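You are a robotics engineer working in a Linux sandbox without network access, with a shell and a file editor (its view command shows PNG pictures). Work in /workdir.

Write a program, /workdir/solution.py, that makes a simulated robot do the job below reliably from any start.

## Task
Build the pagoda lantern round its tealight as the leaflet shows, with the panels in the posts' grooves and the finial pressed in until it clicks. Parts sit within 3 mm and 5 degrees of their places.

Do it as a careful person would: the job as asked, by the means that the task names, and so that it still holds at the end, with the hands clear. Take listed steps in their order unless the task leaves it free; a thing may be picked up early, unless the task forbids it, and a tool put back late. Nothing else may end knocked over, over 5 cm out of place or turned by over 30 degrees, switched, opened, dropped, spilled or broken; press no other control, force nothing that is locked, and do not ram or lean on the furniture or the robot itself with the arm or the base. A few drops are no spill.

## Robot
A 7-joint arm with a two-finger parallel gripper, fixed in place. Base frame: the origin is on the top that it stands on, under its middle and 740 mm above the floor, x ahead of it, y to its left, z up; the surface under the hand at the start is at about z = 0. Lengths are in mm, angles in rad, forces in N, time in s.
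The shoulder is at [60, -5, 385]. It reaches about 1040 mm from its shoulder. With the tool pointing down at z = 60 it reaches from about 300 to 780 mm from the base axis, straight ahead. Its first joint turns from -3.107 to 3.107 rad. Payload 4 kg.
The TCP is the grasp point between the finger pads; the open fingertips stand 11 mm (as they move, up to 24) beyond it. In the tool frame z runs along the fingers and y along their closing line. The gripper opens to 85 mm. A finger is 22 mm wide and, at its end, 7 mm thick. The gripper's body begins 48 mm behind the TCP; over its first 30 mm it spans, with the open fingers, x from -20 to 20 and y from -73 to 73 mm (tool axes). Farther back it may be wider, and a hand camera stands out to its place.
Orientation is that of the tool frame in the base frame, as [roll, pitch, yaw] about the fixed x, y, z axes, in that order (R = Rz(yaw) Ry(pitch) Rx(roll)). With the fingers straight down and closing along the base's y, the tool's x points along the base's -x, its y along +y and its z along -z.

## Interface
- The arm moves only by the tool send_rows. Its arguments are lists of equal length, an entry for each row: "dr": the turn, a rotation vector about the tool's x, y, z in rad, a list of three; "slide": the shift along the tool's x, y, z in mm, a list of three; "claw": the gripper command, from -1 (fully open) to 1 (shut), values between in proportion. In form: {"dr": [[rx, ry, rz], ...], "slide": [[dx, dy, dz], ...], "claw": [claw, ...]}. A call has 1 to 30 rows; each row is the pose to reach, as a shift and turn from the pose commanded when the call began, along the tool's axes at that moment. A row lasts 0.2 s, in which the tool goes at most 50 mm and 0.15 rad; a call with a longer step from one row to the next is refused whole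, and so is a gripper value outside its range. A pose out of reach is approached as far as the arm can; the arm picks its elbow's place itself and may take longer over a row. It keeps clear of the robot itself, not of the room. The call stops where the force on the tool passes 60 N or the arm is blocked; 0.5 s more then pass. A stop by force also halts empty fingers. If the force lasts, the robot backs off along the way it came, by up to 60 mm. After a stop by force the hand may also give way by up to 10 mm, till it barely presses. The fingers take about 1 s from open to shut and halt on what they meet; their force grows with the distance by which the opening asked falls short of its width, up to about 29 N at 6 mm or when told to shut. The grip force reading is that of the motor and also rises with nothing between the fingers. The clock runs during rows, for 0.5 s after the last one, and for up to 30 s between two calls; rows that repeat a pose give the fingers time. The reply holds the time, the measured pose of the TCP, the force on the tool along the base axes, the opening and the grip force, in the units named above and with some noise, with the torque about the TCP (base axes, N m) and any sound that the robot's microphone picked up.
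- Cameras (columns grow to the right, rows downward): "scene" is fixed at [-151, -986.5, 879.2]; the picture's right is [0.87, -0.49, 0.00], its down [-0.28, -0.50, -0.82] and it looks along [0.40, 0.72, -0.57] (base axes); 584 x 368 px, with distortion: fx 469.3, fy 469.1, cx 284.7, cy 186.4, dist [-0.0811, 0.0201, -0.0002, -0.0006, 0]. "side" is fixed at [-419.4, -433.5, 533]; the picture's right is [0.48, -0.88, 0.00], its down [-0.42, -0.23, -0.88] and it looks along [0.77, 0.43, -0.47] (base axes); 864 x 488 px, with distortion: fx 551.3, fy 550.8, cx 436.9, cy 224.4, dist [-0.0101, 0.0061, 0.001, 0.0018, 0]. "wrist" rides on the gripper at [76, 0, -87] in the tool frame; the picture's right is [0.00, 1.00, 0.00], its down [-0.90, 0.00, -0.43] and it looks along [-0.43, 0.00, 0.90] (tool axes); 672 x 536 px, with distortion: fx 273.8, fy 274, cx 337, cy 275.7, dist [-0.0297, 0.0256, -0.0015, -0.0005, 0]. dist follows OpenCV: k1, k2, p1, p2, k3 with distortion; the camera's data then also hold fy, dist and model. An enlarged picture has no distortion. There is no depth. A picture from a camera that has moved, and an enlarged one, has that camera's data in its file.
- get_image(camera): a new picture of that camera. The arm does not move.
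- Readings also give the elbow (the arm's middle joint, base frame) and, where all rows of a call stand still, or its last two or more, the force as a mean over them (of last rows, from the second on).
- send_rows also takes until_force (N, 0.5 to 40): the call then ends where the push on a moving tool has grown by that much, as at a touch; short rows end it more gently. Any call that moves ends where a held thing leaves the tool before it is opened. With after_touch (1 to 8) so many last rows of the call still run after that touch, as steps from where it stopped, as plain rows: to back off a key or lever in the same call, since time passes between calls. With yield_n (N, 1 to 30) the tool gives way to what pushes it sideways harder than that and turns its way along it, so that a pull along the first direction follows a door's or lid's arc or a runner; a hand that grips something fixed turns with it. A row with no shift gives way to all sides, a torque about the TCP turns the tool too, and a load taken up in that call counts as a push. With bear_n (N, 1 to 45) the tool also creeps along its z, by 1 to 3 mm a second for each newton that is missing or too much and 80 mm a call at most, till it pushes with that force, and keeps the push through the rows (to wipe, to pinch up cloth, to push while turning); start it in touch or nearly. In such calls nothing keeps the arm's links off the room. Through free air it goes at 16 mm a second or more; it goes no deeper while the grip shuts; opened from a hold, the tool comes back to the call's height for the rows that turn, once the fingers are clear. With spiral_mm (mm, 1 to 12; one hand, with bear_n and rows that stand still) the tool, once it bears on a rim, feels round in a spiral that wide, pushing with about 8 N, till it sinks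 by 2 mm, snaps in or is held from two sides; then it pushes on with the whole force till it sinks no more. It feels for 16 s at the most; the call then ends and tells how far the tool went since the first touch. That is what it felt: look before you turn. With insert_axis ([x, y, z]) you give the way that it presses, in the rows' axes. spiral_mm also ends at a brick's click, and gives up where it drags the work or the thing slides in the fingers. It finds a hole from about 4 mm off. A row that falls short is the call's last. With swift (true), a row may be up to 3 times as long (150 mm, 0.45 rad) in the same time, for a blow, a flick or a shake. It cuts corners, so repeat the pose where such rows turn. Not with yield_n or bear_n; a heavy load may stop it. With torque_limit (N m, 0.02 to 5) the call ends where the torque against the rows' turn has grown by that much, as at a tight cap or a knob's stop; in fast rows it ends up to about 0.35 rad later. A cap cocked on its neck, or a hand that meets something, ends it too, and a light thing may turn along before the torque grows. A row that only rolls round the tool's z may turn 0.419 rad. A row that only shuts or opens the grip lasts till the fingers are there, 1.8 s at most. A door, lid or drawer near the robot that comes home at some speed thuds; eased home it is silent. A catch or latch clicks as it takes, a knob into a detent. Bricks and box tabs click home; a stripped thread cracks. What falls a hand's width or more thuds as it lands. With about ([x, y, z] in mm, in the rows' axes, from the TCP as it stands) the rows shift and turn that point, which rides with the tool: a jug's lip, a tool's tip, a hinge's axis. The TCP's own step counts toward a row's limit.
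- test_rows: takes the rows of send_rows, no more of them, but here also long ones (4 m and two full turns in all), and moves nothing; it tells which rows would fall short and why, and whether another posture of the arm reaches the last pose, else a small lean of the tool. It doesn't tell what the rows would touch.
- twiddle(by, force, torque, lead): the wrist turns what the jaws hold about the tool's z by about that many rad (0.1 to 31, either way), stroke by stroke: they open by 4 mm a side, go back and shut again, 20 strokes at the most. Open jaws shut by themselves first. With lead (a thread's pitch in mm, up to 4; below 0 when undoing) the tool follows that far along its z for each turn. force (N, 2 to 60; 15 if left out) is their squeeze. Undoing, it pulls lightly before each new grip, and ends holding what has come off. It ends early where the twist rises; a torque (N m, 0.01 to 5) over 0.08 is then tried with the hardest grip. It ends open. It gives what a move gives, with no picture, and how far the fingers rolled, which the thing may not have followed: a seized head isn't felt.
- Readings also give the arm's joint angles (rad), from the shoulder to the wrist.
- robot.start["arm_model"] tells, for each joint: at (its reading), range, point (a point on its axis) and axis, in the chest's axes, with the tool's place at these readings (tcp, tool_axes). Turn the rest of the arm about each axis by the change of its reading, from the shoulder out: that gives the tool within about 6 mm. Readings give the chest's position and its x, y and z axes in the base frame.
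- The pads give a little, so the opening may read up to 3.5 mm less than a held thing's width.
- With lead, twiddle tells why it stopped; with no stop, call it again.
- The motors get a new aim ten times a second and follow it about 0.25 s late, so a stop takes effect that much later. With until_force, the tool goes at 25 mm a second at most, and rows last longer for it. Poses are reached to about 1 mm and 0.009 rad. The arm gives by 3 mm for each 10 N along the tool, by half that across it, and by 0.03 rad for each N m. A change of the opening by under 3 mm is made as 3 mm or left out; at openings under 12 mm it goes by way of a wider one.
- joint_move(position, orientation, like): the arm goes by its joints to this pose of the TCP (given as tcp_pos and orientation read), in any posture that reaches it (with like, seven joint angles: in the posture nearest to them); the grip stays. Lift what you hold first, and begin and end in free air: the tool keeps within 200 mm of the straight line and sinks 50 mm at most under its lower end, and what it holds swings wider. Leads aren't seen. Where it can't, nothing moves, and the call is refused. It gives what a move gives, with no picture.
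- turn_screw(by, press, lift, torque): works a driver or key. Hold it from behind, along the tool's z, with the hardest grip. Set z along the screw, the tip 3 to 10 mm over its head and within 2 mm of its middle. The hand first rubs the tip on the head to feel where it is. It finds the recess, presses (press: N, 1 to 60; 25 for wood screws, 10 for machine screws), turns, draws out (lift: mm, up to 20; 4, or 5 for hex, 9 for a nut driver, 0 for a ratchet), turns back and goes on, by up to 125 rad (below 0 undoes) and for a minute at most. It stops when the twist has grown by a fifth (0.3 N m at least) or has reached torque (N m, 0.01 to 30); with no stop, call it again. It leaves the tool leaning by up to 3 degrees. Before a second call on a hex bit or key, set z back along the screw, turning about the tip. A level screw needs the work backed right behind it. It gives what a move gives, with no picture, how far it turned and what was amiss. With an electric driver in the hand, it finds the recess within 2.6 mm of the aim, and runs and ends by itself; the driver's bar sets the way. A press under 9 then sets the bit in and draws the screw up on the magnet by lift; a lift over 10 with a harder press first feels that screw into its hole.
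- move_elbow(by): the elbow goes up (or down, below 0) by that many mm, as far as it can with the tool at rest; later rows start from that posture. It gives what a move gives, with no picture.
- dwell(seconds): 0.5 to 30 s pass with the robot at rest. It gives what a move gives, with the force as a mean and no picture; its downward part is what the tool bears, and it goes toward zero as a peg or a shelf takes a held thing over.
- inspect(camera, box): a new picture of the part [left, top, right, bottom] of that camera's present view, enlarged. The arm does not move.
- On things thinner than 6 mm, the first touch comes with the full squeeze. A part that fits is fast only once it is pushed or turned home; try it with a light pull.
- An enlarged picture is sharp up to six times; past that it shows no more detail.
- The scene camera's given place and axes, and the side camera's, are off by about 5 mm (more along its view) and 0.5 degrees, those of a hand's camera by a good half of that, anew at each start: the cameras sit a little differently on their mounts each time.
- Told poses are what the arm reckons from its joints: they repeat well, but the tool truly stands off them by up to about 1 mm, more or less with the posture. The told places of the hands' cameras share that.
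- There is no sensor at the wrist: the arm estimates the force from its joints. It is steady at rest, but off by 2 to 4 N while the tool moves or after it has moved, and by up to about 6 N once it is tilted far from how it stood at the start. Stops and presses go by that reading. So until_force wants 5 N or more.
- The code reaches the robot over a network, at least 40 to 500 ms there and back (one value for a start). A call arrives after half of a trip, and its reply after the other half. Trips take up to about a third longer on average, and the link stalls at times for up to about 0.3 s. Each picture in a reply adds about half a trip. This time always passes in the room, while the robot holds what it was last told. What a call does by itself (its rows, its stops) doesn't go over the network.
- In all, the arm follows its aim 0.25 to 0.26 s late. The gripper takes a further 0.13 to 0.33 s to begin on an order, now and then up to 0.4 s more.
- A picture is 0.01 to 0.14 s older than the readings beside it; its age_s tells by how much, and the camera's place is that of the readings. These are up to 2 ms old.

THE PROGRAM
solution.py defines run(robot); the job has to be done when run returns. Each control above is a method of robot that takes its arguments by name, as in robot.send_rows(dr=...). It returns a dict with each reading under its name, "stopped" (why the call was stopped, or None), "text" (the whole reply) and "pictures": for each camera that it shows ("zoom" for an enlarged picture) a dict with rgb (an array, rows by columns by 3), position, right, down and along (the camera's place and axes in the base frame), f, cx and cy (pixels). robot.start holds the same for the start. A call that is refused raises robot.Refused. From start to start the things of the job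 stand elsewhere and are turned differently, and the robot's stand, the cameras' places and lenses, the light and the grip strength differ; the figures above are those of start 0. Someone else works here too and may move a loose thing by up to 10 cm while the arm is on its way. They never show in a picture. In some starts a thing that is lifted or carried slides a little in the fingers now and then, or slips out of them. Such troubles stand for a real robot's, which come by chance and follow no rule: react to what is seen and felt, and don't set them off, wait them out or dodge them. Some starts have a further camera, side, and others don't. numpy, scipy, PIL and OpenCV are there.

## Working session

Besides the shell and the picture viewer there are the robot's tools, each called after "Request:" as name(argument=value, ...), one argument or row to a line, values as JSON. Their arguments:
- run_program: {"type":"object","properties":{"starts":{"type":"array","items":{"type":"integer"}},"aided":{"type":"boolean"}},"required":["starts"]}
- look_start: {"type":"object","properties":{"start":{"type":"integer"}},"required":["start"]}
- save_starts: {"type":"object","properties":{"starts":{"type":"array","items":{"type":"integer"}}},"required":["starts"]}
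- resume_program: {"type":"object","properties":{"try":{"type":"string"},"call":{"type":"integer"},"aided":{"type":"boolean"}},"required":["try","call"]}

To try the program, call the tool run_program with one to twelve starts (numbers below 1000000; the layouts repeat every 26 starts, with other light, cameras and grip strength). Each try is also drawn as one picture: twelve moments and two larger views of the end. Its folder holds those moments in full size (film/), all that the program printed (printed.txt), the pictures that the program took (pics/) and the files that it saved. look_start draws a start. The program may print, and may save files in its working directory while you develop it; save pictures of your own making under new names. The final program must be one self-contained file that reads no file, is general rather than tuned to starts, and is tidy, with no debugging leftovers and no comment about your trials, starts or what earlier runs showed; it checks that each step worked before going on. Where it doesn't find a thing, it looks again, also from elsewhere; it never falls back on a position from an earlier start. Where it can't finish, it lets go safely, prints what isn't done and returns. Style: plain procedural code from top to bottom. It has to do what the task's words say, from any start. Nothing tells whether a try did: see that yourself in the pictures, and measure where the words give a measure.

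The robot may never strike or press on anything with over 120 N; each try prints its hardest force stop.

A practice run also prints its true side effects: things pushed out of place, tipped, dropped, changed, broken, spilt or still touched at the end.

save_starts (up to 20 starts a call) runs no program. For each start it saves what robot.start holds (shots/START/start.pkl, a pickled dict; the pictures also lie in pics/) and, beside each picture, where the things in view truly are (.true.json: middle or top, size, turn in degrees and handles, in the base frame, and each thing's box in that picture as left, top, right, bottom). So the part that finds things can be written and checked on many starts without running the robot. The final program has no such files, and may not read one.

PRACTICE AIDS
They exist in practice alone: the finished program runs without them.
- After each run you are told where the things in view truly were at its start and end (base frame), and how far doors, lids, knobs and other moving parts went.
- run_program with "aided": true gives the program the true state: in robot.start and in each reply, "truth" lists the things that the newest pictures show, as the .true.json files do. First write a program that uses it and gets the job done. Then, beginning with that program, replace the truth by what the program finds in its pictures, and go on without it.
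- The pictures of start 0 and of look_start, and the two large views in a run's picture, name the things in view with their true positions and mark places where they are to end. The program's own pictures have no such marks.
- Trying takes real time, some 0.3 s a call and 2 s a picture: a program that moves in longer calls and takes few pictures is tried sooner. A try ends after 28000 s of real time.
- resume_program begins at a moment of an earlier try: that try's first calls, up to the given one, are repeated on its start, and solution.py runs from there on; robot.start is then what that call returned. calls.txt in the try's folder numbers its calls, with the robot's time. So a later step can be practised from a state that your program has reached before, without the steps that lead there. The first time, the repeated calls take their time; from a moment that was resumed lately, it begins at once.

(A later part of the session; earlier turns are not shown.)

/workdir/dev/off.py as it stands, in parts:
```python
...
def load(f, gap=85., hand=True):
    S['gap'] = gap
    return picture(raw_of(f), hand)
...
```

```bash
cd /workdir; cat dev/src/30_vision.py dev/src/40_room.py
```

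```text
# ---------------------------------------------------------------- pictures

def camera_pose(raw):
    T = np.eye(4)
    T[:3, :3] = Rotation.from_matrix(np.array([raw['right'], raw['down'], raw['along']]).T).as_matrix()
    T[:3, 3] = raw['position']
    return T


def picture(raw, on_hand):
    """A picture without distortion, with the hand's pose and opening if it rode on the hand."""
    rgb, f = np.ascontiguousarray(raw['rgb'], np.uint8), float(raw['f'])
    if raw.get('dist') is not None:
        given = np.array([[f, 0, raw['cx']], [0, raw.get('fy', f), raw['cy']], [0, 0, 1]])
        wanted = np.array([[f, 0, raw['cx']], [0, f, raw['cy']], [0, 0, 1]])
        maps = cv2.initUndistortRectifyMap(given, np.array(raw['dist'], float), None, wanted, rgb.shape[1::-1], cv2.CV_32FC1)
        rgb = cv2.remap(rgb, *maps, cv2.INTER_LINEAR, borderMode=cv2.BORDER_REPLICATE)
    pic = dict(rgb=rgb.astype(np.float32), f=f, centre=np.array([raw['cx'], raw['cy']], float),
               told=camera_pose(raw), hand=None)
    if on_hand:
        pic.update(hand=pic['told'] @ inv(S['told mount']), gap=S['gap'])
    return pic


def eye(pic):
    return pic['told'] if pic['hand'] is None else pic['hand'] @ S['mount']


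def project(pic, points):
    local = apply(inv(eye(pic)), points)
    depth = np.maximum(local[..., 2:], 1e-3)
    return local[..., :2] / depth * pic['f'] + pic['centre']


def within(pic, uv, border=0):
    height, width = pic['rgb'].shape[:2]
    return ((uv[..., 0] >= border) & (uv[..., 0] <= width - 1 - border)
            & (uv[..., 1] >= border) & (uv[..., 1] <= height - 1 - border))


def lookup(image, uv):
    u = np.clip(np.rint(uv[..., 0]), 0, image.shape[1] - 1).astype(np.intp)
    v = np.clip(np.rint(uv[..., 1]), 0, image.shape[0] - 1).astype(np.intp)
    return image[v, u]


def step_up(value, low, high):
    return np.clip((value - low) / (high - low), 0, 1)


def tones(pic):
    """Warmth, yellowness and brightness of each pixel, measured against the table's wood."""
    if 'tones' not in pic:
        r, g, b = np.log(cv2.GaussianBlur(pic['rgb'], (0, 0), 0.7) + 6).transpose(2, 0, 1)
        red, blue = pic.get('wood', S['wood'])
        pic['tones'] = (r - b - red - blue, (g - b - blue) - 1.25 * (r - g - red), g)
    return pic['tones']


def colour(pic, name):
    """How much each pixel looks like that colour, from 0 to 1."""
    if name not in pic:
        warmth, yellow, light = tones(pic)
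        if name == 'pale':
            found = step_up(warmth, -0.3, -0.55)
        elif name == 'blue':
            found = step_up(warmth, -0.85, -1.05)
        elif name == 'navy':
            found = step_up(warmth, -0.75, -1.0)
        else:
            found = step_up(yellow, 0.15, 0.35) * step_up(warmth, -0.35, -0.1)
        pic[name] = found.astype(np.float32)
    return pic[name]


def fingertip(gap):
    """How far the fingertips stand beyond the TCP at that opening."""
    return float(np.sqrt(57.5 ** 2 - (gap / 2 - 5.7) ** 2) - 33.2)


def hand_boxes(gap):
    tip, inner = fingertip(gap), gap / 2
    boxes = [block(38, 40, -145, -70), block(20, 40, -75, -47)]
    for s in (1, -1):
        boxes += [block(11, 3.75, tip - 37.5, tip, y=s * (inner + 3.75)),
                  block(9, 4, tip - 37.5, tip - 6, y=s * (inner + 10)),
                  block(19.5, 16, -75, tip - 37, y=s * (inner + 16.5)),
                  block(14, 20, -90, tip - 45, y=s * min(inner + 26, 53))]
    return boxes


def hidden(origin, points, T, boxes, margin):
    """Which points are hidden from the origin by these boxes, which stand at pose T."""
    if not len(points) or not len(boxes):
        return np.zeros(len(points), bool)
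    back, boxes = inv(T), np.array(boxes)
    start = apply(back, origin)
    way = (apply(back, points) - start)[:, None]
    way = np.where(np.abs(way) < 1e-9, 1e-9, way)
    half = np.maximum(boxes[:, 3:] + margin, 0.05)
    a, b = (boxes[:, :3] - half - start) / way, (boxes[:, :3] + half - start) / way
    enter, leave = np.minimum(a, b).max(axis=2), np.maximum(a, b).min(axis=2)
    return ((enter < leave) & (enter < 1) & (leave > 0)).any(axis=1)


def in_sight(pic, points, others=()):
    """Which points the picture shows, with the hand and the other things (pose, boxes) in the way."""
    origin = eye(pic)[:3, 3]
    seen = within(pic, project(pic, points), 4)
    if pic['hand'] is not None:
        seen[seen] = ~hidden(origin, points[seen], pic['hand'], hand_boxes(pic['gap']), 0.4)
    for T, boxes in others:
        seen[seen] = ~hidden(origin, points[seen], T, boxes, 0.5)
    return seen


# ---------------------------------------------------------------- fitting a shape to pictures

def ball_outlines(balls, origin):
    """Points, outward normals and directions of the outline of a chain of balls on the z axis."""
    rows = []
    for z, radius in balls:
        view = origin - z * Z
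        distance = norm(view)
        view = view / distance
        a = np.cross(view, X if abs(view[0]) < 0.9 else Y)
        a /= norm(a)
        angle = np.linspace(0, 2 * np.pi, int(8 + 5 * radius), endpoint=False)[:, None]
        out = np.cos(angle) * a + np.sin(angle) * np.cross(view, a)
        rows.append(np.hstack([z * Z + radius * (out + view * radius / distance), out, np.cross(view, out)]))
    return np.vstack(rows).reshape(-1, 3, 3).transpose(1, 0, 2)


def contour(pic, model, T, others=()):
    """The model's edges as the picture should show them: the points in the part's frame, their
    pixels, their normals in the picture (outward), and whether the colour changes across them."""
    origin = apply(inv(T), eye(pic)[:3, 3])
    rows = model['edges']
    point, way, face_a, face_b, rounding, kind = *rows[:, :12].reshape(-1, 4, 3).transpose(1, 0, 2), *rows[:, 12:].T
    view = origin - point
    view /= norm(view)[:, None]
    facing_a, facing_b = (face_a * view).sum(axis=1), (face_b * view).sum(axis=1)
    bounding = (facing_a > 0) != (facing_b > 0)
    across = np.cross(way, view)
    across /= norm(across)[:, None] + 1e-9
    between = face_a + face_b
    out = np.where(((kind == RIM) & ~bounding)[:, None], face_b - face_a, between)
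    across *= np.where((across * out).sum(axis=1) < 0, -1, 1)[:, None]
    bulge = np.where(bounding[:, None], across, between / norm(between)[:, None])
    point = point + rounding[:, None] * (bulge - between)
    coloured = (kind == RIM) | ((kind == OUTLINE) & bounding)
    keep = ((facing_a > 0) | (facing_b > 0)) & (np.abs((way * view).sum(axis=1)) < 0.99)
    point, way, across, coloured = point[keep], way[keep], across[keep], coloured[keep]
    if 'balls' in model:
        more, out, along = ball_outlines(model['balls'], origin)
        point, way, across = np.vstack([point, more]), np.vstack([way, along]), np.vstack([across, out])
        coloured = np.r_[coloured, np.ones(len(more), bool)]
        ray = (point - origin) / norm(point - origin)[:, None]
        miss = norm(np.cross(model['balls'][:, :1] * Z - origin, ray[:, None]))
        keep = (miss > model['balls'][:, 1] - 0.1).all(axis=1)
        point, way, across, coloured = point[keep], way[keep], across[keep], coloured[keep]
    keep = ~hidden(origin, point + 0.15 * across, np.eye(4), model['solids'], -0.1)
    keep &= in_sight(pic, apply(T, point), others)
    point, way, across, coloured = point[keep], way[keep], across[keep], coloured[keep]
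    uv = project(pic, apply(T, point))
    along = project(pic, apply(T, point + 0.1 * way)) - uv
    normal = along[:, ::-1] * (1, -1) / (norm(along)[:, None] + 1e-12)
    normal *= np.where(((project(pic, apply(T, point + 0.1 * across)) - uv) * normal).sum(axis=1) < 0, -1, 1)[:, None]
    return point, uv, normal, coloured


def pixel_motion(pic, T, points):
    """How the points' pixels move with a small shift and turn of the frame T that they are given in."""
    C = inv(eye(pic)) @ T
    local = apply(C, points)
    moves = np.concatenate([np.tile(np.eye(3), (len(points), 1, 1)), np.cross(np.eye(3), points[:, None])], axis=1)
    moves = moves @ C[:3, :3].T
    depth = local[:, None, 2:]
    return (pic['f'] * (moves[..., :2] - local[:, None, :2] * moves[..., 2:] / depth) / depth).transpose(0, 2, 1)


def edge_offsets(pic, uv, normal, reach):
    """How far along each normal the nearest clear edge lies, in pixels, and how strong it is."""
    steps = np.arange(-np.ceil(reach) - 3, np.ceil(reach) + 3.1, 0.5)
    profile = 0
    for side in (-1.2, 0, 1.2):
        at = (uv[:, None] + steps[:, None] * normal[:, None] + side * normal[:, None, ::-1] * (1, -1)).astype(np.float32)
        profile = profile + cv2.remap(pic['rgb'], at[..., 0], at[..., 1], cv2.INTER_LINEAR, borderMode=cv2.BORDER_REPLICATE) / 3
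    slope = norm(ndimage.gaussian_filter1d(profile, 1.4, axis=1, order=1, mode='nearest')) * 2
    peak = (slope[:, 1:-1] >= slope[:, :-2]) & (slope[:, 1:-1] > slope[:, 2:]) & (np.abs(steps[1:-1]) <= reach)
    merit = np.where(peak, slope[:, 1:-1] * np.exp(-(steps[1:-1] / reach) ** 2), 0)
    best, row = merit.argmax(axis=1) + 1, np.arange(len(uv))
    before, at, after = slope[row, best - 1], slope[row, best], slope[row, best + 1]
    offset = steps[best] + 0.25 * np.clip((after - before) / (2 * at - before - after + 1e-6), -1, 1)
    return offset, np.where(merit.max(axis=1) > 0, at, 0)


def edge_energy(pic, blur):
    key = ('energy', blur)
    if key not in pic:
        smooth = cv2.GaussianBlur(pic['rgb'], (0, 0), 0.8)
        gx, gy = cv2.Sobel(smooth, -1, 1, 0, scale=1 / 8), cv2.Sobel(smooth, -1, 0, 1, scale=1 / 8)
        xx, xy, yy = (gx * gx).sum(axis=2), (gx * gy).sum(axis=2), (gy * gy).sum(axis=2)
        field = np.dstack([xx - yy, 2 * xy]) / (xx + yy + 60)[..., None]
        pic[key] = cv2.GaussianBlur(field, (0, 0), blur) * np.float32(np.hypot(blur, 1.5) / 1.5)
    return pic[key]


def search(pics, model, T, spread, pivot, others):
    """The pose near T whose edges and colour borders agree best with the pictures."""
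    rng = np.random.default_rng(0)
    centre, width = np.zeros(6), spread.copy()
    frame = T @ pose(*pivot)
    for _ in range(4):
        tries = centre + rng.uniform(-2, 2, (2500, 6)) * width
        tries[0] = centre
        merit, samples = np.zeros(len(tries)), 0
        now = frame @ twist(centre)
        for pic in pics:
            point, uv, normal, coloured = contour(pic, model, now @ pose(*-pivot), others)
            some = rng.permutation(len(point))[:160]
            if len(some) < 6:
                continue
            point, uv, normal, coloured = point[some], uv[some], normal[some], coloured[some]
            motion = pixel_motion(pic, now, point - pivot)
            blur = float(np.clip(np.round(0.3 * np.median(norm(np.einsum('nij,ni->nj', motion, normal) * width))), 1, 6))
            at = (uv + np.tensordot(tries - centre, motion, (1, 2))).astype(np.float32)
            double = np.c_[normal[:, 0] ** 2 - normal[:, 1] ** 2, 2 * normal[:, 0] * normal[:, 1]]
            merit += np.minimum((lookup(edge_energy(pic, blur), at) * double).sum(axis=2), 1).sum(axis=1)
            paint = cv2.GaussianBlur(colour(pic, model['colour']), (0, 0), 0.6 * blur)
            out = normal[coloured] * (1 + blur)
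            merit += 1.5 * (lookup(paint, at[:, coloured] - out) - lookup(paint, at[:, coloured] + out)).sum(axis=1)
            samples += len(some)
        centre = tries[np.argmax(merit / max(samples, 1) - 0.008 * ((tries / spread) ** 2).sum(axis=1))]
        width = width * 0.42
    return frame @ twist(centre) @ pose(*-pivot)


def fit(pics, name, T, spread, pivot=(0, 0, 0), others=(), coarse=True):
    """Fit a part to pictures. spread says how far it may be from T: three shifts and three turns
    about the pivot, along the part's axes. Gives its pose, the share of its edges that were
    found, and the information matrix of the pose."""
    model, pivot = MODELS[name], np.array(pivot, float)
    spread = np.r_[spread[:3], np.radians(spread[3:])]
    prior = T @ pose(*pivot)
    frame = (search(pics, model, T, spread, pivot, others) if coarse else T) @ pose(*pivot)
    share, information = 0.0, np.diag(spread ** -2)
    for reach in (4, 3, 2.5, 2, 2):
        rows, offsets, strengths = [], [], []
        for pic in pics:
            point, uv, normal, _ = contour(pic, model, frame @ pose(*-pivot), others)
            if len(point):
                offset, strength = edge_offsets(pic, uv, normal, reach)
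                rows.append(np.einsum('nij,ni->nj', pixel_motion(pic, frame, point - pivot), normal))
                offsets.append(offset)
                strengths.append(strength)
        if sum(map(len, rows)) < 12:
            return T, 0.0, information
        rows, offsets, strengths = np.vstack(rows), np.concatenate(offsets), np.concatenate(strengths)
        trust, away, change = step_up(strengths, 3, 16), untwist(inv(prior) @ frame), np.zeros(6)
        for scale in (reach, 0.5 * reach, 0.35 * reach):
            weight = trust / (1 + ((offsets - rows @ change) / scale) ** 2) ** 2
            information = rows.T @ (rows * weight[:, None]) + np.diag(spread ** -2)
            change = np.linalg.solve(information, rows.T @ (weight * offsets) - away / spread ** 2)
        frame = frame @ twist(change)
        share = float(np.mean((np.abs(offsets - rows @ change) < 1.0) & (strengths > 5)))
    return frame @ pose(*-pivot), share, information


# ---------------------------------------------------------------- the room

CELL, MAP_CORNER, MAP_CELLS = 10.0, np.array([-400.0, -900.0, 0.0]), (140, 180, 29)
STAND = [block(98, 177, 68, 101, 22, 43), block(50, 50, 0, 440, 60, 0), block(48, 48, 0, 1200, -35, 180),
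         block(108, 50, 0, 68), block(50, 108, 0, 68), block(85, 85, 0, 68)]


def grid_points(step, z=0.0):
    """A grid over the mapped part of the room, indexed by x, then y."""
    xs, ys = (MAP_CORNER[i] + np.arange(0, MAP_CELLS[i] * CELL, step) for i in (0, 1))
    return np.stack(np.meshgrid(xs, ys, [z], indexing='ij'), axis=-1)[:, :, 0]


def wood_colour(pic):
    """The colour of the table in front of the robot, as this camera shows it."""
    ground = grid_points(CELL).reshape(-1, 3)
    ground = ground[(ground[:, 0] > 180) & (norm(ground) < 520)]
    ground = ground[in_sight(pic, ground)]
    r, g, b = np.log(lookup(cv2.GaussianBlur(pic['rgb'], (0, 0), 1.5), project(pic, ground)) + 6).T
    warm = r - b > np.percentile(r - b, 80) - 0.25
    return float(np.median((r - g)[warm])), float(np.median((g - b)[warm]))


def bare(pic):
    """Pixels that show wood: the table, a rack or the floor."""
    if 'bare' not in pic:
        warmth = tones(pic)[0]
        wood = (cv2.GaussianBlur(warmth, (0, 0), 1.0) > -0.3).astype(np.uint8)
        wood = cv2.morphologyEx(wood, cv2.MORPH_OPEN, np.ones((3, 3), np.uint8))
        count, labels, stats, _ = cv2.connectedComponentsWithStats(wood, connectivity=4)
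        pic['bare'] = ((stats[:, cv2.CC_STAT_AREA] > 900) & (np.arange(count) > 0))[labels]
    return pic['bare']


def map_walls(pics):
    """The distance of each map cell from the edge of the region in which wood was seen."""
    ground = grid_points(CELL)
    seen = np.zeros(ground.shape[:2], bool)
    for pic in pics:
        uv = project(pic, ground)
        seen |= within(pic, uv, 2) & lookup(bare(pic), uv)
    seen = ndimage.binary_opening(seen, np.ones((4, 4)))
    seen |= norm(ground) < 120
    room = np.zeros(seen.shape, np.uint8)
    cv2.fillConvexPoly(room, cv2.convexHull(cv2.findNonZero(seen.astype(np.uint8))), 1)
    S['walls'] = ndimage.distance_transform_edt(room) * CELL - CELL
```

```bash
cd /workdir; cat dev/lib0.py dev/off.py dev/dims.py dev/sheet.py
```

```text
import numpy as np, cv2, pickle, time
from scipy.spatial.transform import Rotation as Rot

S = {}

def skew(v):
    return np.array([[0, -v[2], v[1]], [v[2], 0, -v[0]], [-v[1], v[0], 0.0]])

def load_arm(start):
    m = start['arm_model']
    ax = np.array(m['axis']); ax /= np.linalg.norm(ax, axis=1)[:, None]
    chest = np.array(start['chest position'])
    S['arm'] = dict(at=np.array(m['at']), lo=np.array(m['range'])[:, 0], hi=np.array(m['range'])[:, 1],
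                    point=np.array(m['point']) + chest, axis=ax, K=np.array([skew(a) for a in ax]),
                    tcp=np.array(m['tcp']) + chest, R=Rot.from_matrix(np.array(m['tool_axes']).T).as_matrix())

def fk(q):
    A = S['arm']; q = np.atleast_2d(q); n = len(q)
    R = np.tile(np.eye(3), (n, 1, 1)); t = np.zeros((n, 3))
    pts = np.zeros((n, 7, 3)); axes = np.zeros((n, 7, 3))
    for j in range(7):
        pts[:, j] = R @ A['point'][j] + t; axes[:, j] = R @ A['axis'][j]
        d = (q[:, j] - A['at'][j])[:, None, None]
        R = R @ (np.eye(3) + np.sin(d) * A['K'][j] + (1 - np.cos(d)) * (A['K'][j] @ A['K'][j]))
        t = pts[:, j] - R @ A['point'][j]
    return R @ A['tcp'] + t, R @ A['R'], pts, axes

def ik(p, R, q0=None, margin=0.03, iters=40):
    A = S['arm']; p = np.atleast_2d(p).astype(float); R = R.reshape(-1, 3, 3); n = len(p)
    if q0 is None:
        w = p - 309.5 * R[:, :, 2] - A['point'][1]
        d = np.clip(np.linalg.norm(w, axis=1), 250, 730)
        q = np.zeros((n, 7)); q[:, 0] = np.arctan2(w[:, 1], w[:, 0])
        q[:, 3] = np.arccos((d * d - 421 ** 2 - 314 ** 2) / (2 * 421 * 314))
        q[:, 1] = np.arccos(w[:, 2] / np.linalg.norm(w, axis=1)) - np.arcsin(314 * np.sin(q[:, 3]) / d)
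        out = R[:, 0, 2] * np.cos(q[:, 0]) + R[:, 1, 2] * np.sin(q[:, 0])
        q[:, 5] = np.arctan2(out, R[:, 2, 2]) % (2 * np.pi) - q[:, 1] - q[:, 3]
        R0 = fk(q); M = R0[1].transpose(0, 2, 1) @ R
        sign = np.sign(R0[3][0, 6] @ R0[1][0, :, 2])
        q[:, 6] = sign * np.arctan2(M[:, 1, 0] - M[:, 0, 1], M[:, 0, 0] + M[:, 1, 1])
    else:
        q = np.broadcast_to(q0, (n, 7)).copy()
    lo, hi = A['lo'] + margin, A['hi'] - margin
    q = np.clip(q, lo, hi)
    for it in range(iters):
        tp, tR, pts, axes = fk(q)
        e = np.hstack([(p - tp) / 300, Rot.from_matrix(R @ tR.transpose(0, 2, 1)).as_rotvec()])
        J = np.concatenate([np.cross(axes, tp[:, None] - pts) / 300, axes], axis=2).transpose(0, 2, 1)
        Ji = J.transpose(0, 2, 1) @ np.linalg.inv(J @ J.transpose(0, 2, 1) + 1e-3 * np.eye(6))
        pull = np.zeros((n, 7))
        if it < iters - 12 and q0 is None:
            pull[:, 2] = -0.4 * q[:, 2]; pull[:, 4] = -0.1 * q[:, 4]
        dq = (Ji @ (e - (J @ pull[..., None])[..., 0])[..., None])[..., 0] + pull
        dq *= np.minimum(1, 0.4 / (np.abs(dq).max(axis=1) + 1e-9))[:, None]
        q = np.clip(q + dq, lo, hi)
    return q, np.linalg.norm(e, axis=1) * 300

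def note(r):
    S['r'] = r
    S['p'] = np.array(r['tcp_pos'], float)
    S['R'] = Rot.from_euler('xyz', r['orientation']).as_matrix()
    S['q'] = np.array(r['joint angles'])
    return r

def down(yaw, lean=0.0):
    """tool down; tool x points along yaw (deg); lean>0 tips the fingers toward -x(tool)"""
    yaw, lean = np.radians(yaw), np.radians(lean)
    c, s = np.cos(yaw), np.sin(yaw)
    R = np.array([[c, s, 0], [s, -c, 0], [0, 0, -1.0]])
    return R @ Rot.from_euler('y', -lean).as_matrix()

def go(p, R=None, claw=None, step=40.0, hold=0, **kw):
    robot = S['robot']
    R = S['R'] if R is None else R
    if claw is not None: S['claw'] = claw
    for _ in range(5):
        d = S['R'].T @ (np.array(p, float) - S['p'])
        w = Rot.from_matrix(S['R'].T @ R).as_rotvec()
        n = int(max(1, np.ceil(np.linalg.norm(d) / step), np.ceil(np.linalg.norm(w) / 0.14)))
        m = min(n, 30 - hold)
        f = [(i + 1) / n for i in range(m)] + [m / n] * hold
        r = note(robot.send_rows(dr=[(w * k).tolist() for k in f], slide=[(d * k).tolist() for k in f], claw=[S['claw']] * len(f), **kw))
        if m == n or r['stopped']: break
    return r

def grip(c, n=1):
    S['claw'] = c
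    return note(S['robot'].send_rows(dr=[[0, 0, 0]] * n, slide=[[0, 0, 0]] * n, claw=[c] * n))

def jump(p, R):
    q, e = ik(p, R)
    try:
        r = note(S['robot'].joint_move(position=[float(v) for v in p], orientation=Rot.from_matrix(R).as_euler('xyz').tolist(), like=q[0].tolist()))
    except S['robot'].Refused as x:
        print('REFUSED', p, x, q.round(2), e); return None
    print('jump', np.round(p), 'ikerr %.2f' % e[0], 'dq', (S['q'] - q[0]).round(2), 'dp', (S['p'] - p).round(1), 'fk', (fk(S['q'])[0][0] - S['p']).round(1), 't', r['clock'], r['stopped'])
    return r

CAM = np.array([76, 0, -87.0])
def view(target, dist, yaw, lean):
    """tool pose with the wrist camera's axis on target; lean=-25.5 looks straight down"""
    R = down(yaw, lean)
    return np.array(target, float) - dist * (R @ np.array([-0.43, 0, 0.903])) - R @ CAM, R

def zoom(k=2.0, c=(337, 275.7), cam='wrist', size=(672, 536)):
    w, h = size[0] / k / 2, size[1] / k / 2
    cx = min(max(c[0], w), size[0] - w); cy = min(max(c[1], h), size[1] - h)
    return S['robot'].inspect(camera=cam, box=[int(cx - w), int(cy - h), int(cx + w), int(cy + h)])['pictures']['zoom']

def show(r, tag=''):
    print(tag, 't', r['clock'], r['tcp_pos'], r['orientation'], 'F', r['wrist_force'], 'gap', r['finger_gap'], r['grasp_force'], r['stopped'], r['joint angles'])

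def begin(robot):
    S['robot'] = robot; S['claw'] = -1.0
    note(robot.start); load_arm(robot.start)

def thing(name, r=None):
    return [t for t in (r or S['robot'].start)['truth'] if name in t['name']]
# offline helpers
import json, pickle, glob, os, sys, time
for f in sorted(glob.glob('/workdir/dev/src/[0-8]*.py')): exec(compile(open(f).read(), f, 'exec'))
np.set_printoptions(suppress=True, linewidth=170, precision=2)
def raw_of(f):
    c = json.load(open(f + '.json')); c['rgb'] = cv2.imread(f + '.png')[:, :, ::-1]; return c
def setup(start):
    s = pickle.load(open(f'/workdir/shots/{start}/start.pkl', 'rb'))
    T = pose(*s['tcp_pos'], *np.degrees(s['orientation'])[::-1])
    S['told mount'] = inv(T) @ camera_pose(s['pictures']['wrist']); S['mount'] = S['told mount'].copy(); S['gap'] = 85.; S['wood'] = (0.39, 0.48)
    return s
def load(f, gap=85., hand=True):
    S['gap'] = gap
    return picture(raw_of(f), hand)
def draw(pic, items, others=(), k=1):
    im = cv2.resize(pic['rgb'].astype(np.uint8), None, fx=k, fy=k, interpolation=cv2.INTER_CUBIC)
    for name, T in items:
        p, uv, n, col = contour(pic, MODELS[name], T, others)
        if not len(p): continue
        off, st = edge_offsets(pic, uv, n, 2)
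        for u, o, s in zip(uv, off, st):
            cv2.circle(im, tuple(((u + 0.5) * k * 8 - 4).astype(int)), 9, (0, 255, 0) if abs(o) < 1 and s > 5 else (255, 0, 0), -1, cv2.LINE_AA, 3)
    return im
def sheet(ims, cols, out='/workdir/out/a.png', w=None):
    if w: ims = [cv2.resize(i, (w, int(i.shape[0] * w / i.shape[1])), interpolation=cv2.INTER_AREA) for i in ims]
    h, w = max(i.shape[0] for i in ims), max(i.shape[1] for i in ims)
    W = np.zeros((h * ((len(ims) + cols - 1) // cols), w * cols, 3), np.uint8)
    for i, im in enumerate(ims): W[i // cols * h:i // cols * h + im.shape[0], i % cols * w:i % cols * w + im.shape[1]] = im
    cv2.imwrite(out, W[:, :, ::-1])
def desc(T):
    return np.r_[T[:3, 3], Rotation.from_matrix(T[:3, :3]).as_euler('xyz', degrees=True)].round(2)
exec(open('dev/off.py').read())
from scipy.optimize import minimize
def dimfit(name, make, x0, cases, steps):
    """coordinate search over model parameters, poses refitted per picture"""
    x = np.array(x0, float); Ts = [c[1] for c in cases]
    def cost(x, coarse=False):
        MODELS[name] = make(*x); tot = 0; out = []
        for (pic, _, sp), T in zip(cases, Ts):
            F, share, _ = fit([pic], name, T, sp, (0, 0, 20), coarse=coarse); out.append(F)
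            p, uv, n, _ = contour(pic, MODELS[name], F); off, st = edge_offsets(pic, uv, n, 4)
            tot += np.mean(np.where(st > 4, np.minimum(np.abs(off), 2.5) ** 1.5, 3))
        return tot, out
    best, Ts = cost(x, True)
    for scale in (1, 1, 0.5, 0.25, 0.12):
        for i, s in enumerate(steps):
            if not s: continue
            for d in (s * scale, -s * scale):
                while True:
                    y = x.copy(); y[i] += d; c, out = cost(y)
                    if c < best - 1e-3: best, x, Ts = c, y, out
                    else: break
    print(name, x, best, [desc(T) for T in Ts]); cost(x)
    return [draw(c[0], [(name, T)]) for c, T in zip(cases, Ts)]
if __name__ == '__main__':
    setup(21); D = 'runs/005_start21/pics/'; L = lambda n, g=85.: load(D + n + '_zoom', g); sp = [4, 4, 4, .3, .3, 2]
    a = dict(large=[(L(n), pose(525, -132, 4, 46), sp) for n in ('025', '030')], small=[(L(n), pose(142, -335, 4, -147), sp) for n in ('040', '045')],
             upper=[(L('035'), pose(454, -263, 4, -178), sp)], tea=[(L('014'), pose(312, -203, 4), [4, 4, 4, .1, .1, .01])])
    setup(22); D = 'runs/006_start22/pics/'
    a['large'].append((L('057', 74), pose(289, -207, 0, 45), sp)); a['small'].append((L('105', 48), pose(57, -440, 0, 51), sp)); a['upper'].append((L('082', 66), pose(363, -404, 0, 28), sp))
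    for k in a:
        for c in a[k]: c[0]['told'] = c[0]['told']; c[0]['hand'] = c[0]['told'] @ inv(S['mount'])
    ims = dimfit('large roof', lambda e, s, n, h, f, b, p: roof_model(78, e, s, n, 54, 27, h, f, 58.5, b, p), [11, 6.5, 40, 21.5, 1.2, .6, 3], a['large'], [1, 1, 1, .3, .4, .3, .5])[1:]
    ims += dimfit('small roof', lambda e, s, n, h, f, b, p: roof_model(52, e, s, n, 45, 12, h, f, 27.5, b, p), [10, 5, 31, 4.3, 1.5, .6, 3], a['small'], [1, 1, 1, .3, .4, .3, .5])[1:]
    ims += dimfit('upper storey', storey_model, [1.0], a['upper'], [.3])[:1]
    ims += dimfit('tealight', lambda t: tealight_model(t), [17], a['tea'], [.6])
    sheet(ims, 3)
import sys, glob
from PIL import Image, ImageDraw
# usage: sheet.py out cols width files...
out, cols, w = sys.argv[1], int(sys.argv[2]), int(sys.argv[3]); fs = sys.argv[4:]
ims = [Image.open(f).convert('RGB') for f in fs]
ims = [im.resize((w, int(im.height * w / im.width)), Image.LANCZOS) for im in ims]
h = max(im.height for im in ims)
W = Image.new('RGB', (cols * w, h * ((len(ims) + cols - 1) // cols)))
for i, (im, f) in enumerate(zip(ims, fs)):
    ImageDraw.Draw(im).text((3, 3), '/'.join(f.split('/')[-3::2]), fill=(255, 255, 0))
    W.paste(im, (i % cols * w, i // cols * h))
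W.save(out)
```

View /workdir/start0/pics/000_scene.png

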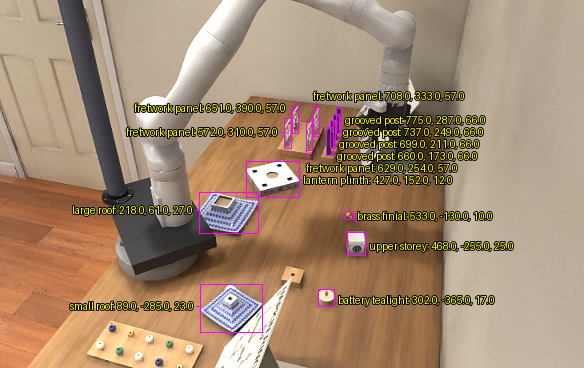

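View /workdir/start0/pics/000_side.png

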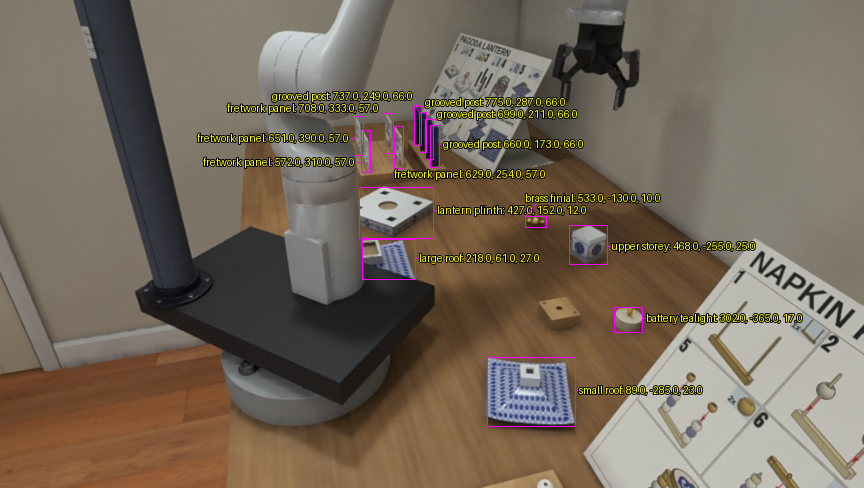

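```bash
cd /workdir; ls shots/22 shots/22/pics; python3 -c "
import json,glob,pickle
for f in sorted(glob.glob('shots/22/pics/*.true.json')):
    d=json.load(open(f)); print(f)
    print(json.dumps(d)[:3500])
    break
s=pickle.load(open('shots/22/start.pkl','rb'))
print({k:(v if k not in('pictures',) else list(v)) for k,v in s.items()})
"; ls runs/005_start21/pics | head -100 | tr '\n' ' '; python3 dev/sheet.py out/a.png 4 400 $(ls runs/006_start22/pics/*.png | head -24)
```

```text
shots/22:
pics
start.pkl

shots/22/pics:
000_scene.json
000_scene.png
000_scene.true.json
000_side.json
000_side.png
000_side.true.json
000_wrist.json
000_wrist.png
000_wrist.true.json
shots/22/pics/000_scene.true.json
{"time_s": 0.0, "things": [{"name": "lantern plinth", "centre": [375.0, 54.0, 12.0], "size": [136.0, 136.0, 24.0], "yaw": -129.0, "tilt": 0, "foot_top_z": [0.0, 24.0], "box": [257, 164, 332, 234]}, {"name": "battery tealight", "centre": [314.0, -60.0, 17.0], "size": [38.0, 38.0, 33.0], "yaw": 178.0, "tilt": 0, "foot_top_z": [0.0, 33.0], "box": [310, 154, 325, 169]}, {"name": "grooved post", "centre": [669.0, 181.0, 66.0], "size": [16.0, 16.0, 116.0], "yaw": -135.0, "tilt": 0, "foot_top_z": [8.0, 124.0], "box": [155, 216, 176, 243]}, {"name": "fretwork panel", "centre": [545.0, 284.0, 57.0], "size": [79.0, 3.0, 98.0], "yaw": -135.0, "tilt": 0, "foot_top_z": [8.0, 106.0], "box": [197, 259, 231, 294]}, {"name": "grooved post", "centre": [631.0, 143.0, 66.0], "size": [16.0, 16.0, 116.0], "yaw": -135.0, "tilt": 0, "foot_top_z": [8.0, 124.0], "box": [175, 201, 194, 228]}, {"name": "fretwork panel", "centre": [466.0, 204.0, 57.0], "size": [79.0, 3.0, 98.0], "yaw": -135.0, "tilt": 0, "foot_top_z": [8.0, 106.0], "box": [238, 226, 267, 262]}, {"name": "grooved post", "centre": [593.0,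 105.0, 66.0], "size": [16.0, 16.0, 116.0], "yaw": -135.0, "tilt": 0, "foot_top_z": [8.0, 124.0], "box": [195, 187, 211, 214]}, {"name": "fretwork panel", "centre": [602.0, 227.0, 57.0], "size": [79.0, 3.0, 98.0], "yaw": -135.0, "tilt": 0, "foot_top_z": [8.0, 106.0], "box": [174, 233, 210, 268]}, {"name": "grooved post", "centre": [554.0, 66.0, 66.0], "size": [16.0, 16.0, 116.0], "yaw": -135.0, "tilt": 0, "foot_top_z": [8.0, 124.0], "box": [213, 173, 228, 201]}, {"name": "fretwork panel", "centre": [523.0, 148.0, 57.0], "size": [79.0, 3.0, 98.0], "yaw": -135.0, "tilt": 0, "foot_top_z": [8.0, 106.0], "box": [215, 202, 245, 238]}, {"name": "large roof", "centre": [289.0, -207.0, 27.0], "size": [156.0, 156.0, 54.0], "yaw": 45.0, "tilt": 0, "foot_top_z": [0.0, 54.0], "box": [287, 89, 364, 150]}, {"name": "upper storey", "centre": [363.0, -404.0, 25.0], "size": [42.0, 42.0, 50.0], "yaw": 28.0, "tilt": 0, "foot_top_z": [0.0, 50.0], "box": [292, 55, 310, 78]}, {"name": "small roof", "centre": [57.0, -440.0, 23.0], "size": [104.0, 104.0, 45.0], "yaw": 51.0, "tilt": 0, "foot_top_z": [0.0, 45.0], "box": [373, 49, 418, 82]}, {"name": "brass finial", "centre": [180.0, -281.0, 10.0], "size": [22.0, 22.0, 48.0], "yaw": -26.0, "tilt": 105, "foot_top_z": [-9.0, 29.0], "box": [354, 97, 368, 105]}, {"name": "leaflet", "centre": [689.0, -49.0, 133.0], "size": [420.0, 193.0, 265.0], "yaw": -123.0, "tilt": 0, "foot_top_z": [0.0, 265.0], "box": [61, 52, 254, 240]}]}
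{'stopped': None, 'text': 'clock: 0.0\ntcp_pos: [546.6, -2.1, 351.7]\norientation: [-3.141, 0.0, -3.141]\nwrist_force: [0.0, 0.0, 0.0]\nft_torque: [0.0, 0.0, 0.0]\nfinger_gap: 85.1\ngrasp_force: 0.0\njoint angles: [-0.621, 0.749, -1.192, 1.403, 0.691, 1.443, 2.583]\nelbow: [284.2, -171.9, 697.0]\nchest position: [0.3, -0.0, 384.7]\nchest axes: [[1.0, 0.0, 0.0], [0.0, 1.0, 0.0], [0.0, 0.0, 1.0]]', 'clock': 0.0, 'tcp_pos': [546.6, -2.1, 351.7], 'orientation': [-3.141, 0.0, -3.141], 'wrist_force': [0.0, 0.0, 0.0], 'ft_torque': [0.0, 0.0, 0.0], 'finger_gap': 85.1, 'grasp_force': 0.0, 'joint angles': [-0.621, 0.749, -1.192, 1.403, 0.691, 1.443, 2.583], 'elbow': [284.2, -171.9, 697.0], 'chest position': [0.3, -0.0, 384.7], 'chest axes': [[1.0, 0.0, 0.0], [0.0, 1.0, 0.0], [0.0, 0.0, 1.0]], 'pictures': ['scene', 'wrist', 'side'], 'arm_model': {'at': [-0.62046, 0.74875, -1.19241, 1.40394, 0.69167, 1.44339, 2.58361], 'range': [[-3.05433, 3.05433], [-2.19911, 2.19911], [-3.05433, 3.05433], [0.03491, 2.53073], [-3.05433, 3.05433], [-2.04204, 2.04204], [-3.05433, 3.05433]], 'point': [[60.0, 0.0, -128.3], [56.9, -4.4, 0.0], [169.7, -92.8, 154.1], [284.1, -171.7, 312.3], [457.4, -57.9, 290.0], [546.5, -2.1, 276.6], [546.5, -1.9, 109.1]], 'axis': [[0.0, 0.0, 1.0], [0.5814, 0.8136, 0.0], [-0.5539, 0.3958, -0.7325], [-0.339, 0.6963, 0.6326], [-0.8419, -0.5247, 0.1264], [-0.5289, 0.8487, 0.0], [-0.0006, -0.0004, 1.0]], 'slides': [False, False, False, False, False, False, False], 'tcp': [546.6, -1.9, -32.9], 'tool_axes': [[-1.0, 0.0007, -0.0006], [0.0007, 1.0, 0.0004], [0.0006, 0.0004, -1.0]]}}
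000_scene.json 000_scene.png 000_side.json 000_side.png 000_wrist.json 000_wrist.png 004_zoom.json 004_zoom.png 009_zoom.json 009_zoom.png 014_zoom.json 014_zoom.png 019_zoom.json 019_zoom.png 025_zoom.json 025_zoom.png 030_zoom.json 030_zoom.png 035_zoom.json 035_zoom.png 040_zoom.json 040_zoom.png 045_zoom.json 045_zoom.png 050_zoom.json 050_zoom.png 055_zoom.json 055_zoom.png 060_zoom.json 060_zoom.png 065_zoom.json 065_zoom.png 
```

```bash
cd /workdir; python3 dev/sheet.py out/a.png 4 440 $(ls runs/005_start21/pics/*zoom.png); python3 dev/sheet.py out/b.png 5 360 $(ls runs/006_start22/pics/*.png | head -25); ls runs/006_start22 runs/006_start22/pics | tr '\n' ' '; cat runs/006_start22/calls.txt | head -30
```

```text
runs/006_start22: calls.txt film film.png pics printed.txt solution.py  runs/006_start22/pics: 000_scene.json 000_scene.png 000_side.json 000_side.png 000_wrist.json 000_wrist.png 057_zoom.json 057_zoom.png 062_zoom.json 062_zoom.png 063_zoom.json 063_zoom.png 068_zoom.json 068_zoom.png 070_zoom.json 070_zoom.png 082_zoom.json 082_zoom.png 087_zoom.json 087_zoom.png 088_zoom.json 088_zoom.png 092_zoom.json 092_zoom.png 094_zoom.json 094_zoom.png 105_zoom.json 105_zoom.png 110_zoom.json 110_zoom.png 111_zoom.json 111_zoom.png 115_zoom.json 115_zoom.png 118_zoom.json 118_zoom.png 1 4.1 s joint_move
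2 5.2 s send_rows
3 6.6 s send_rows
4 8.3 s send_rows
5 9.8 s send_rows
6 11.4 s send_rows
7 12.9 s send_rows
8 14.3 s send_rows
9 15.8 s send_rows
10 17.2 s send_rows
11 18.6 s send_rows
12 20.0 s send_rows
13 21.4 s send_rows
14 23.3 s send_rows
15 24.7 s send_rows
16 25.9 s send_rows
17 27.5 s send_rows
18 29.3 s send_rows
19 30.8 s send_rows
20 32.2 s send_rows
21 33.6 s send_rows
22 35.1 s send_rows
23 36.5 s send_rows
24 38.4 s send_rows
25 39.9 s send_rows
26 41.2 s send_rows
27 42.4 s send_rows
28 43.6 s send_rows
29 44.8 s send_rows
30 46.1 s send_rows
```

View /workdir/out/a.png

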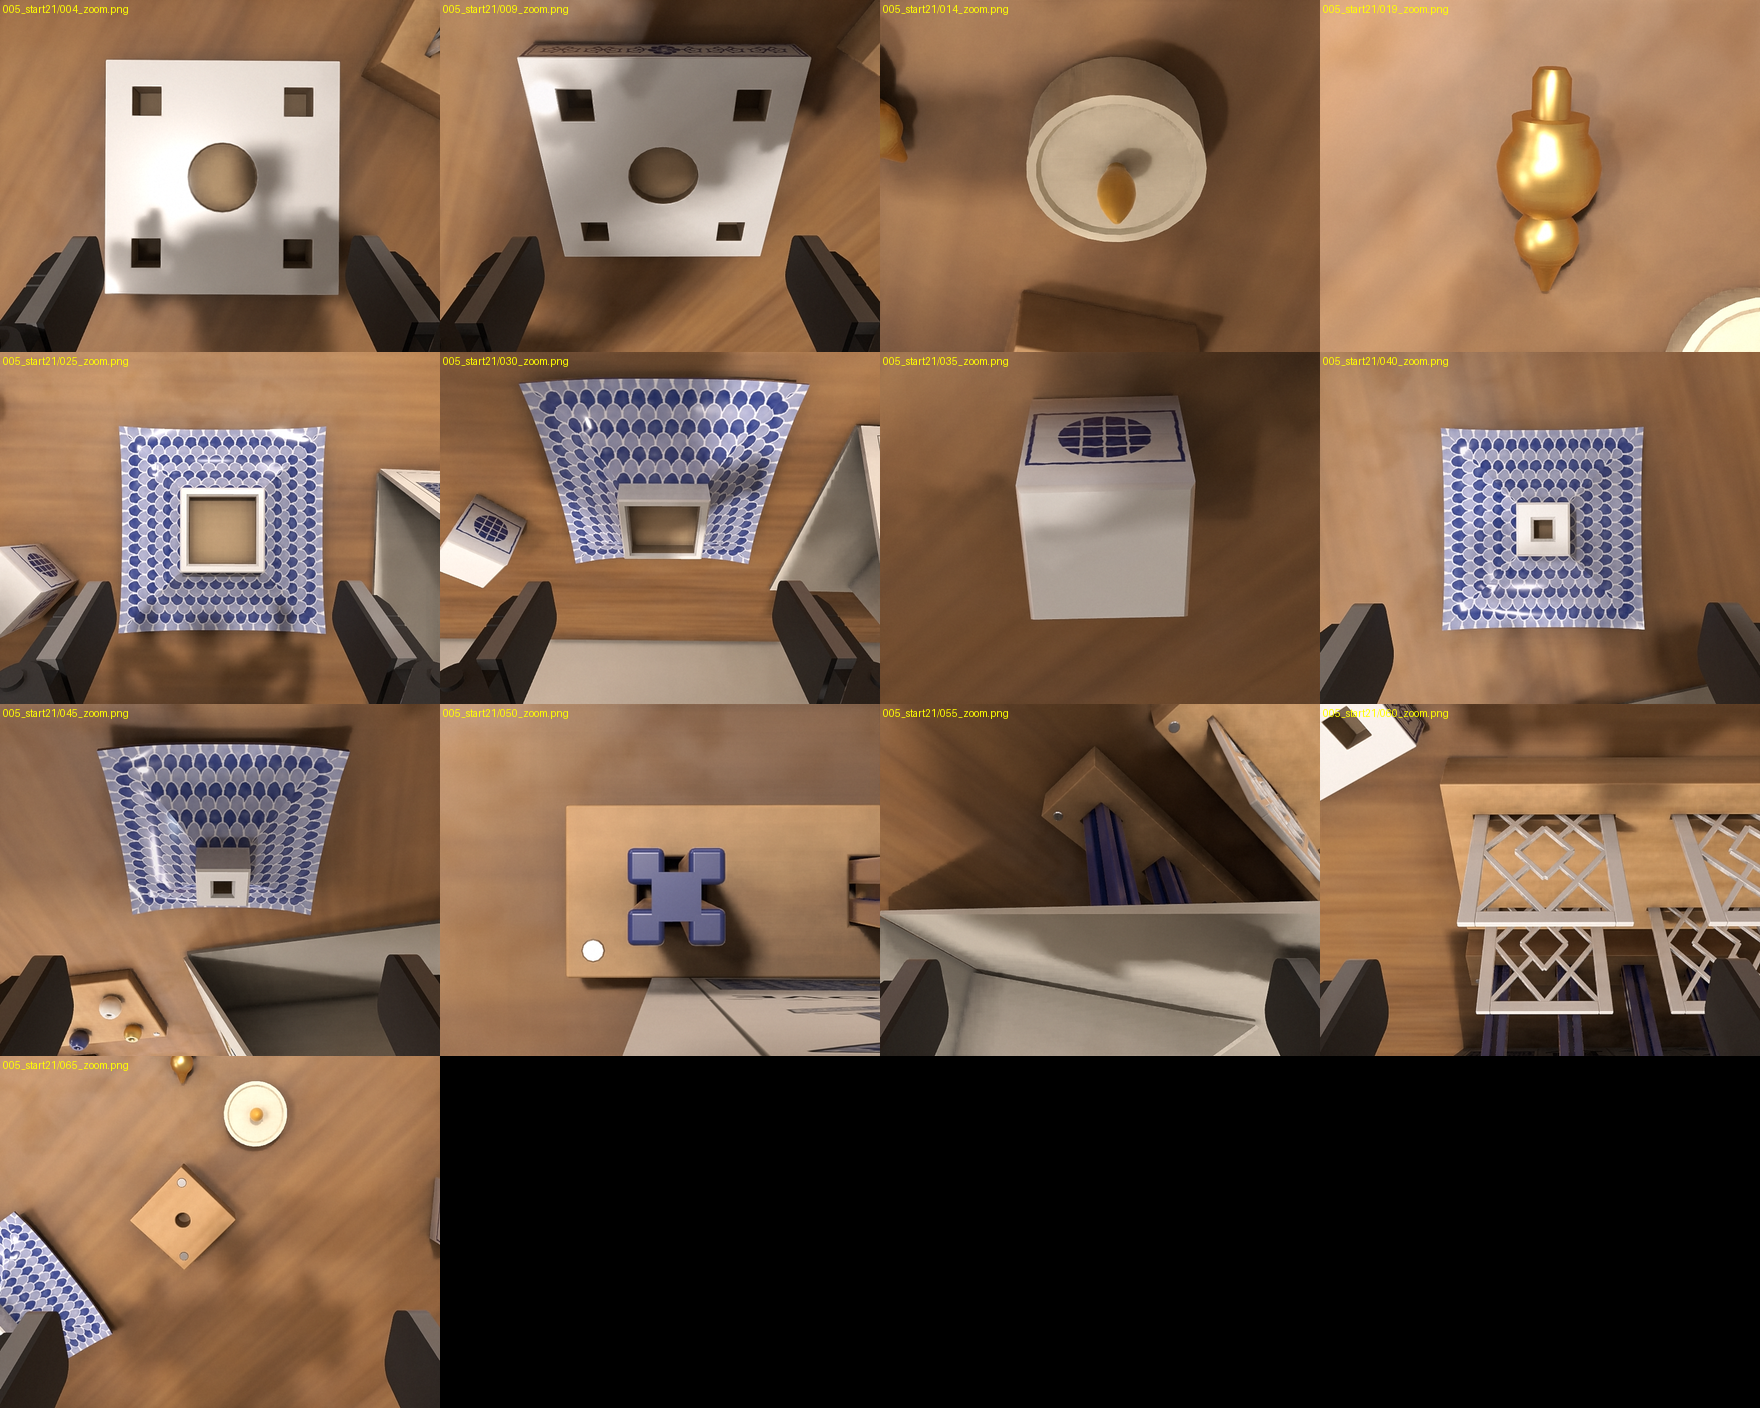

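View /workdir/out/b.png

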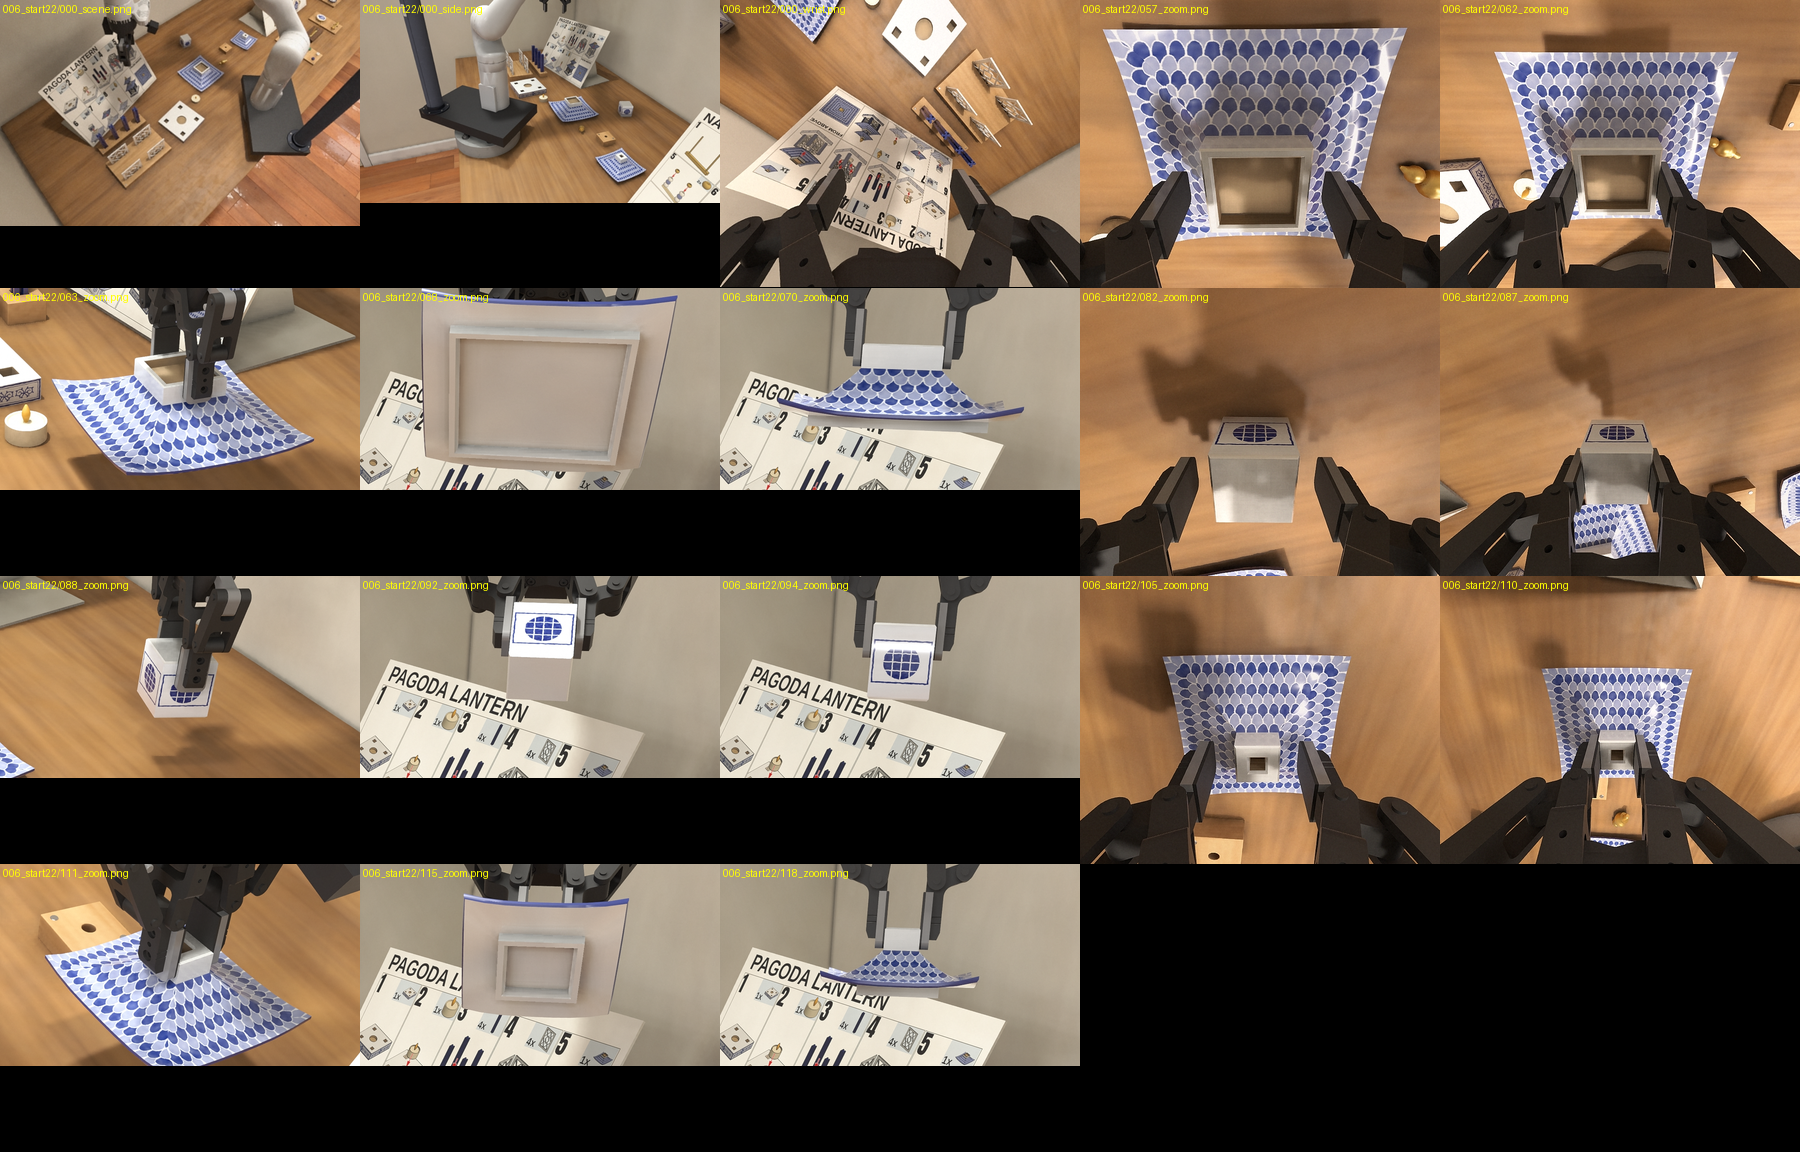

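Request:
save_starts(
  starts=[26,27,48,100,135,1001],
)

```text
shots/26: start.pkl, pics/000_scene.true.json, pics/000_wrist.true.json, pics/000_side.true.json
shots/27: start.pkl, pics/000_scene.true.json, pics/000_wrist.true.json, pics/000_side.true.json
shots/48: start.pkl, pics/000_scene.true.json, pics/000_wrist.true.json, pics/000_side.true.json
shots/100: start.pkl, pics/000_scene.true.json, pics/000_wrist.true.json, pics/000_side.true.json
shots/135: start.pkl, pics/000_scene.true.json, pics/000_wrist.true.json, pics/000_side.true.json
shots/1001: start.pkl, pics/000_scene.true.json, pics/000_wrist.true.json, pics/000_side.true.json
```

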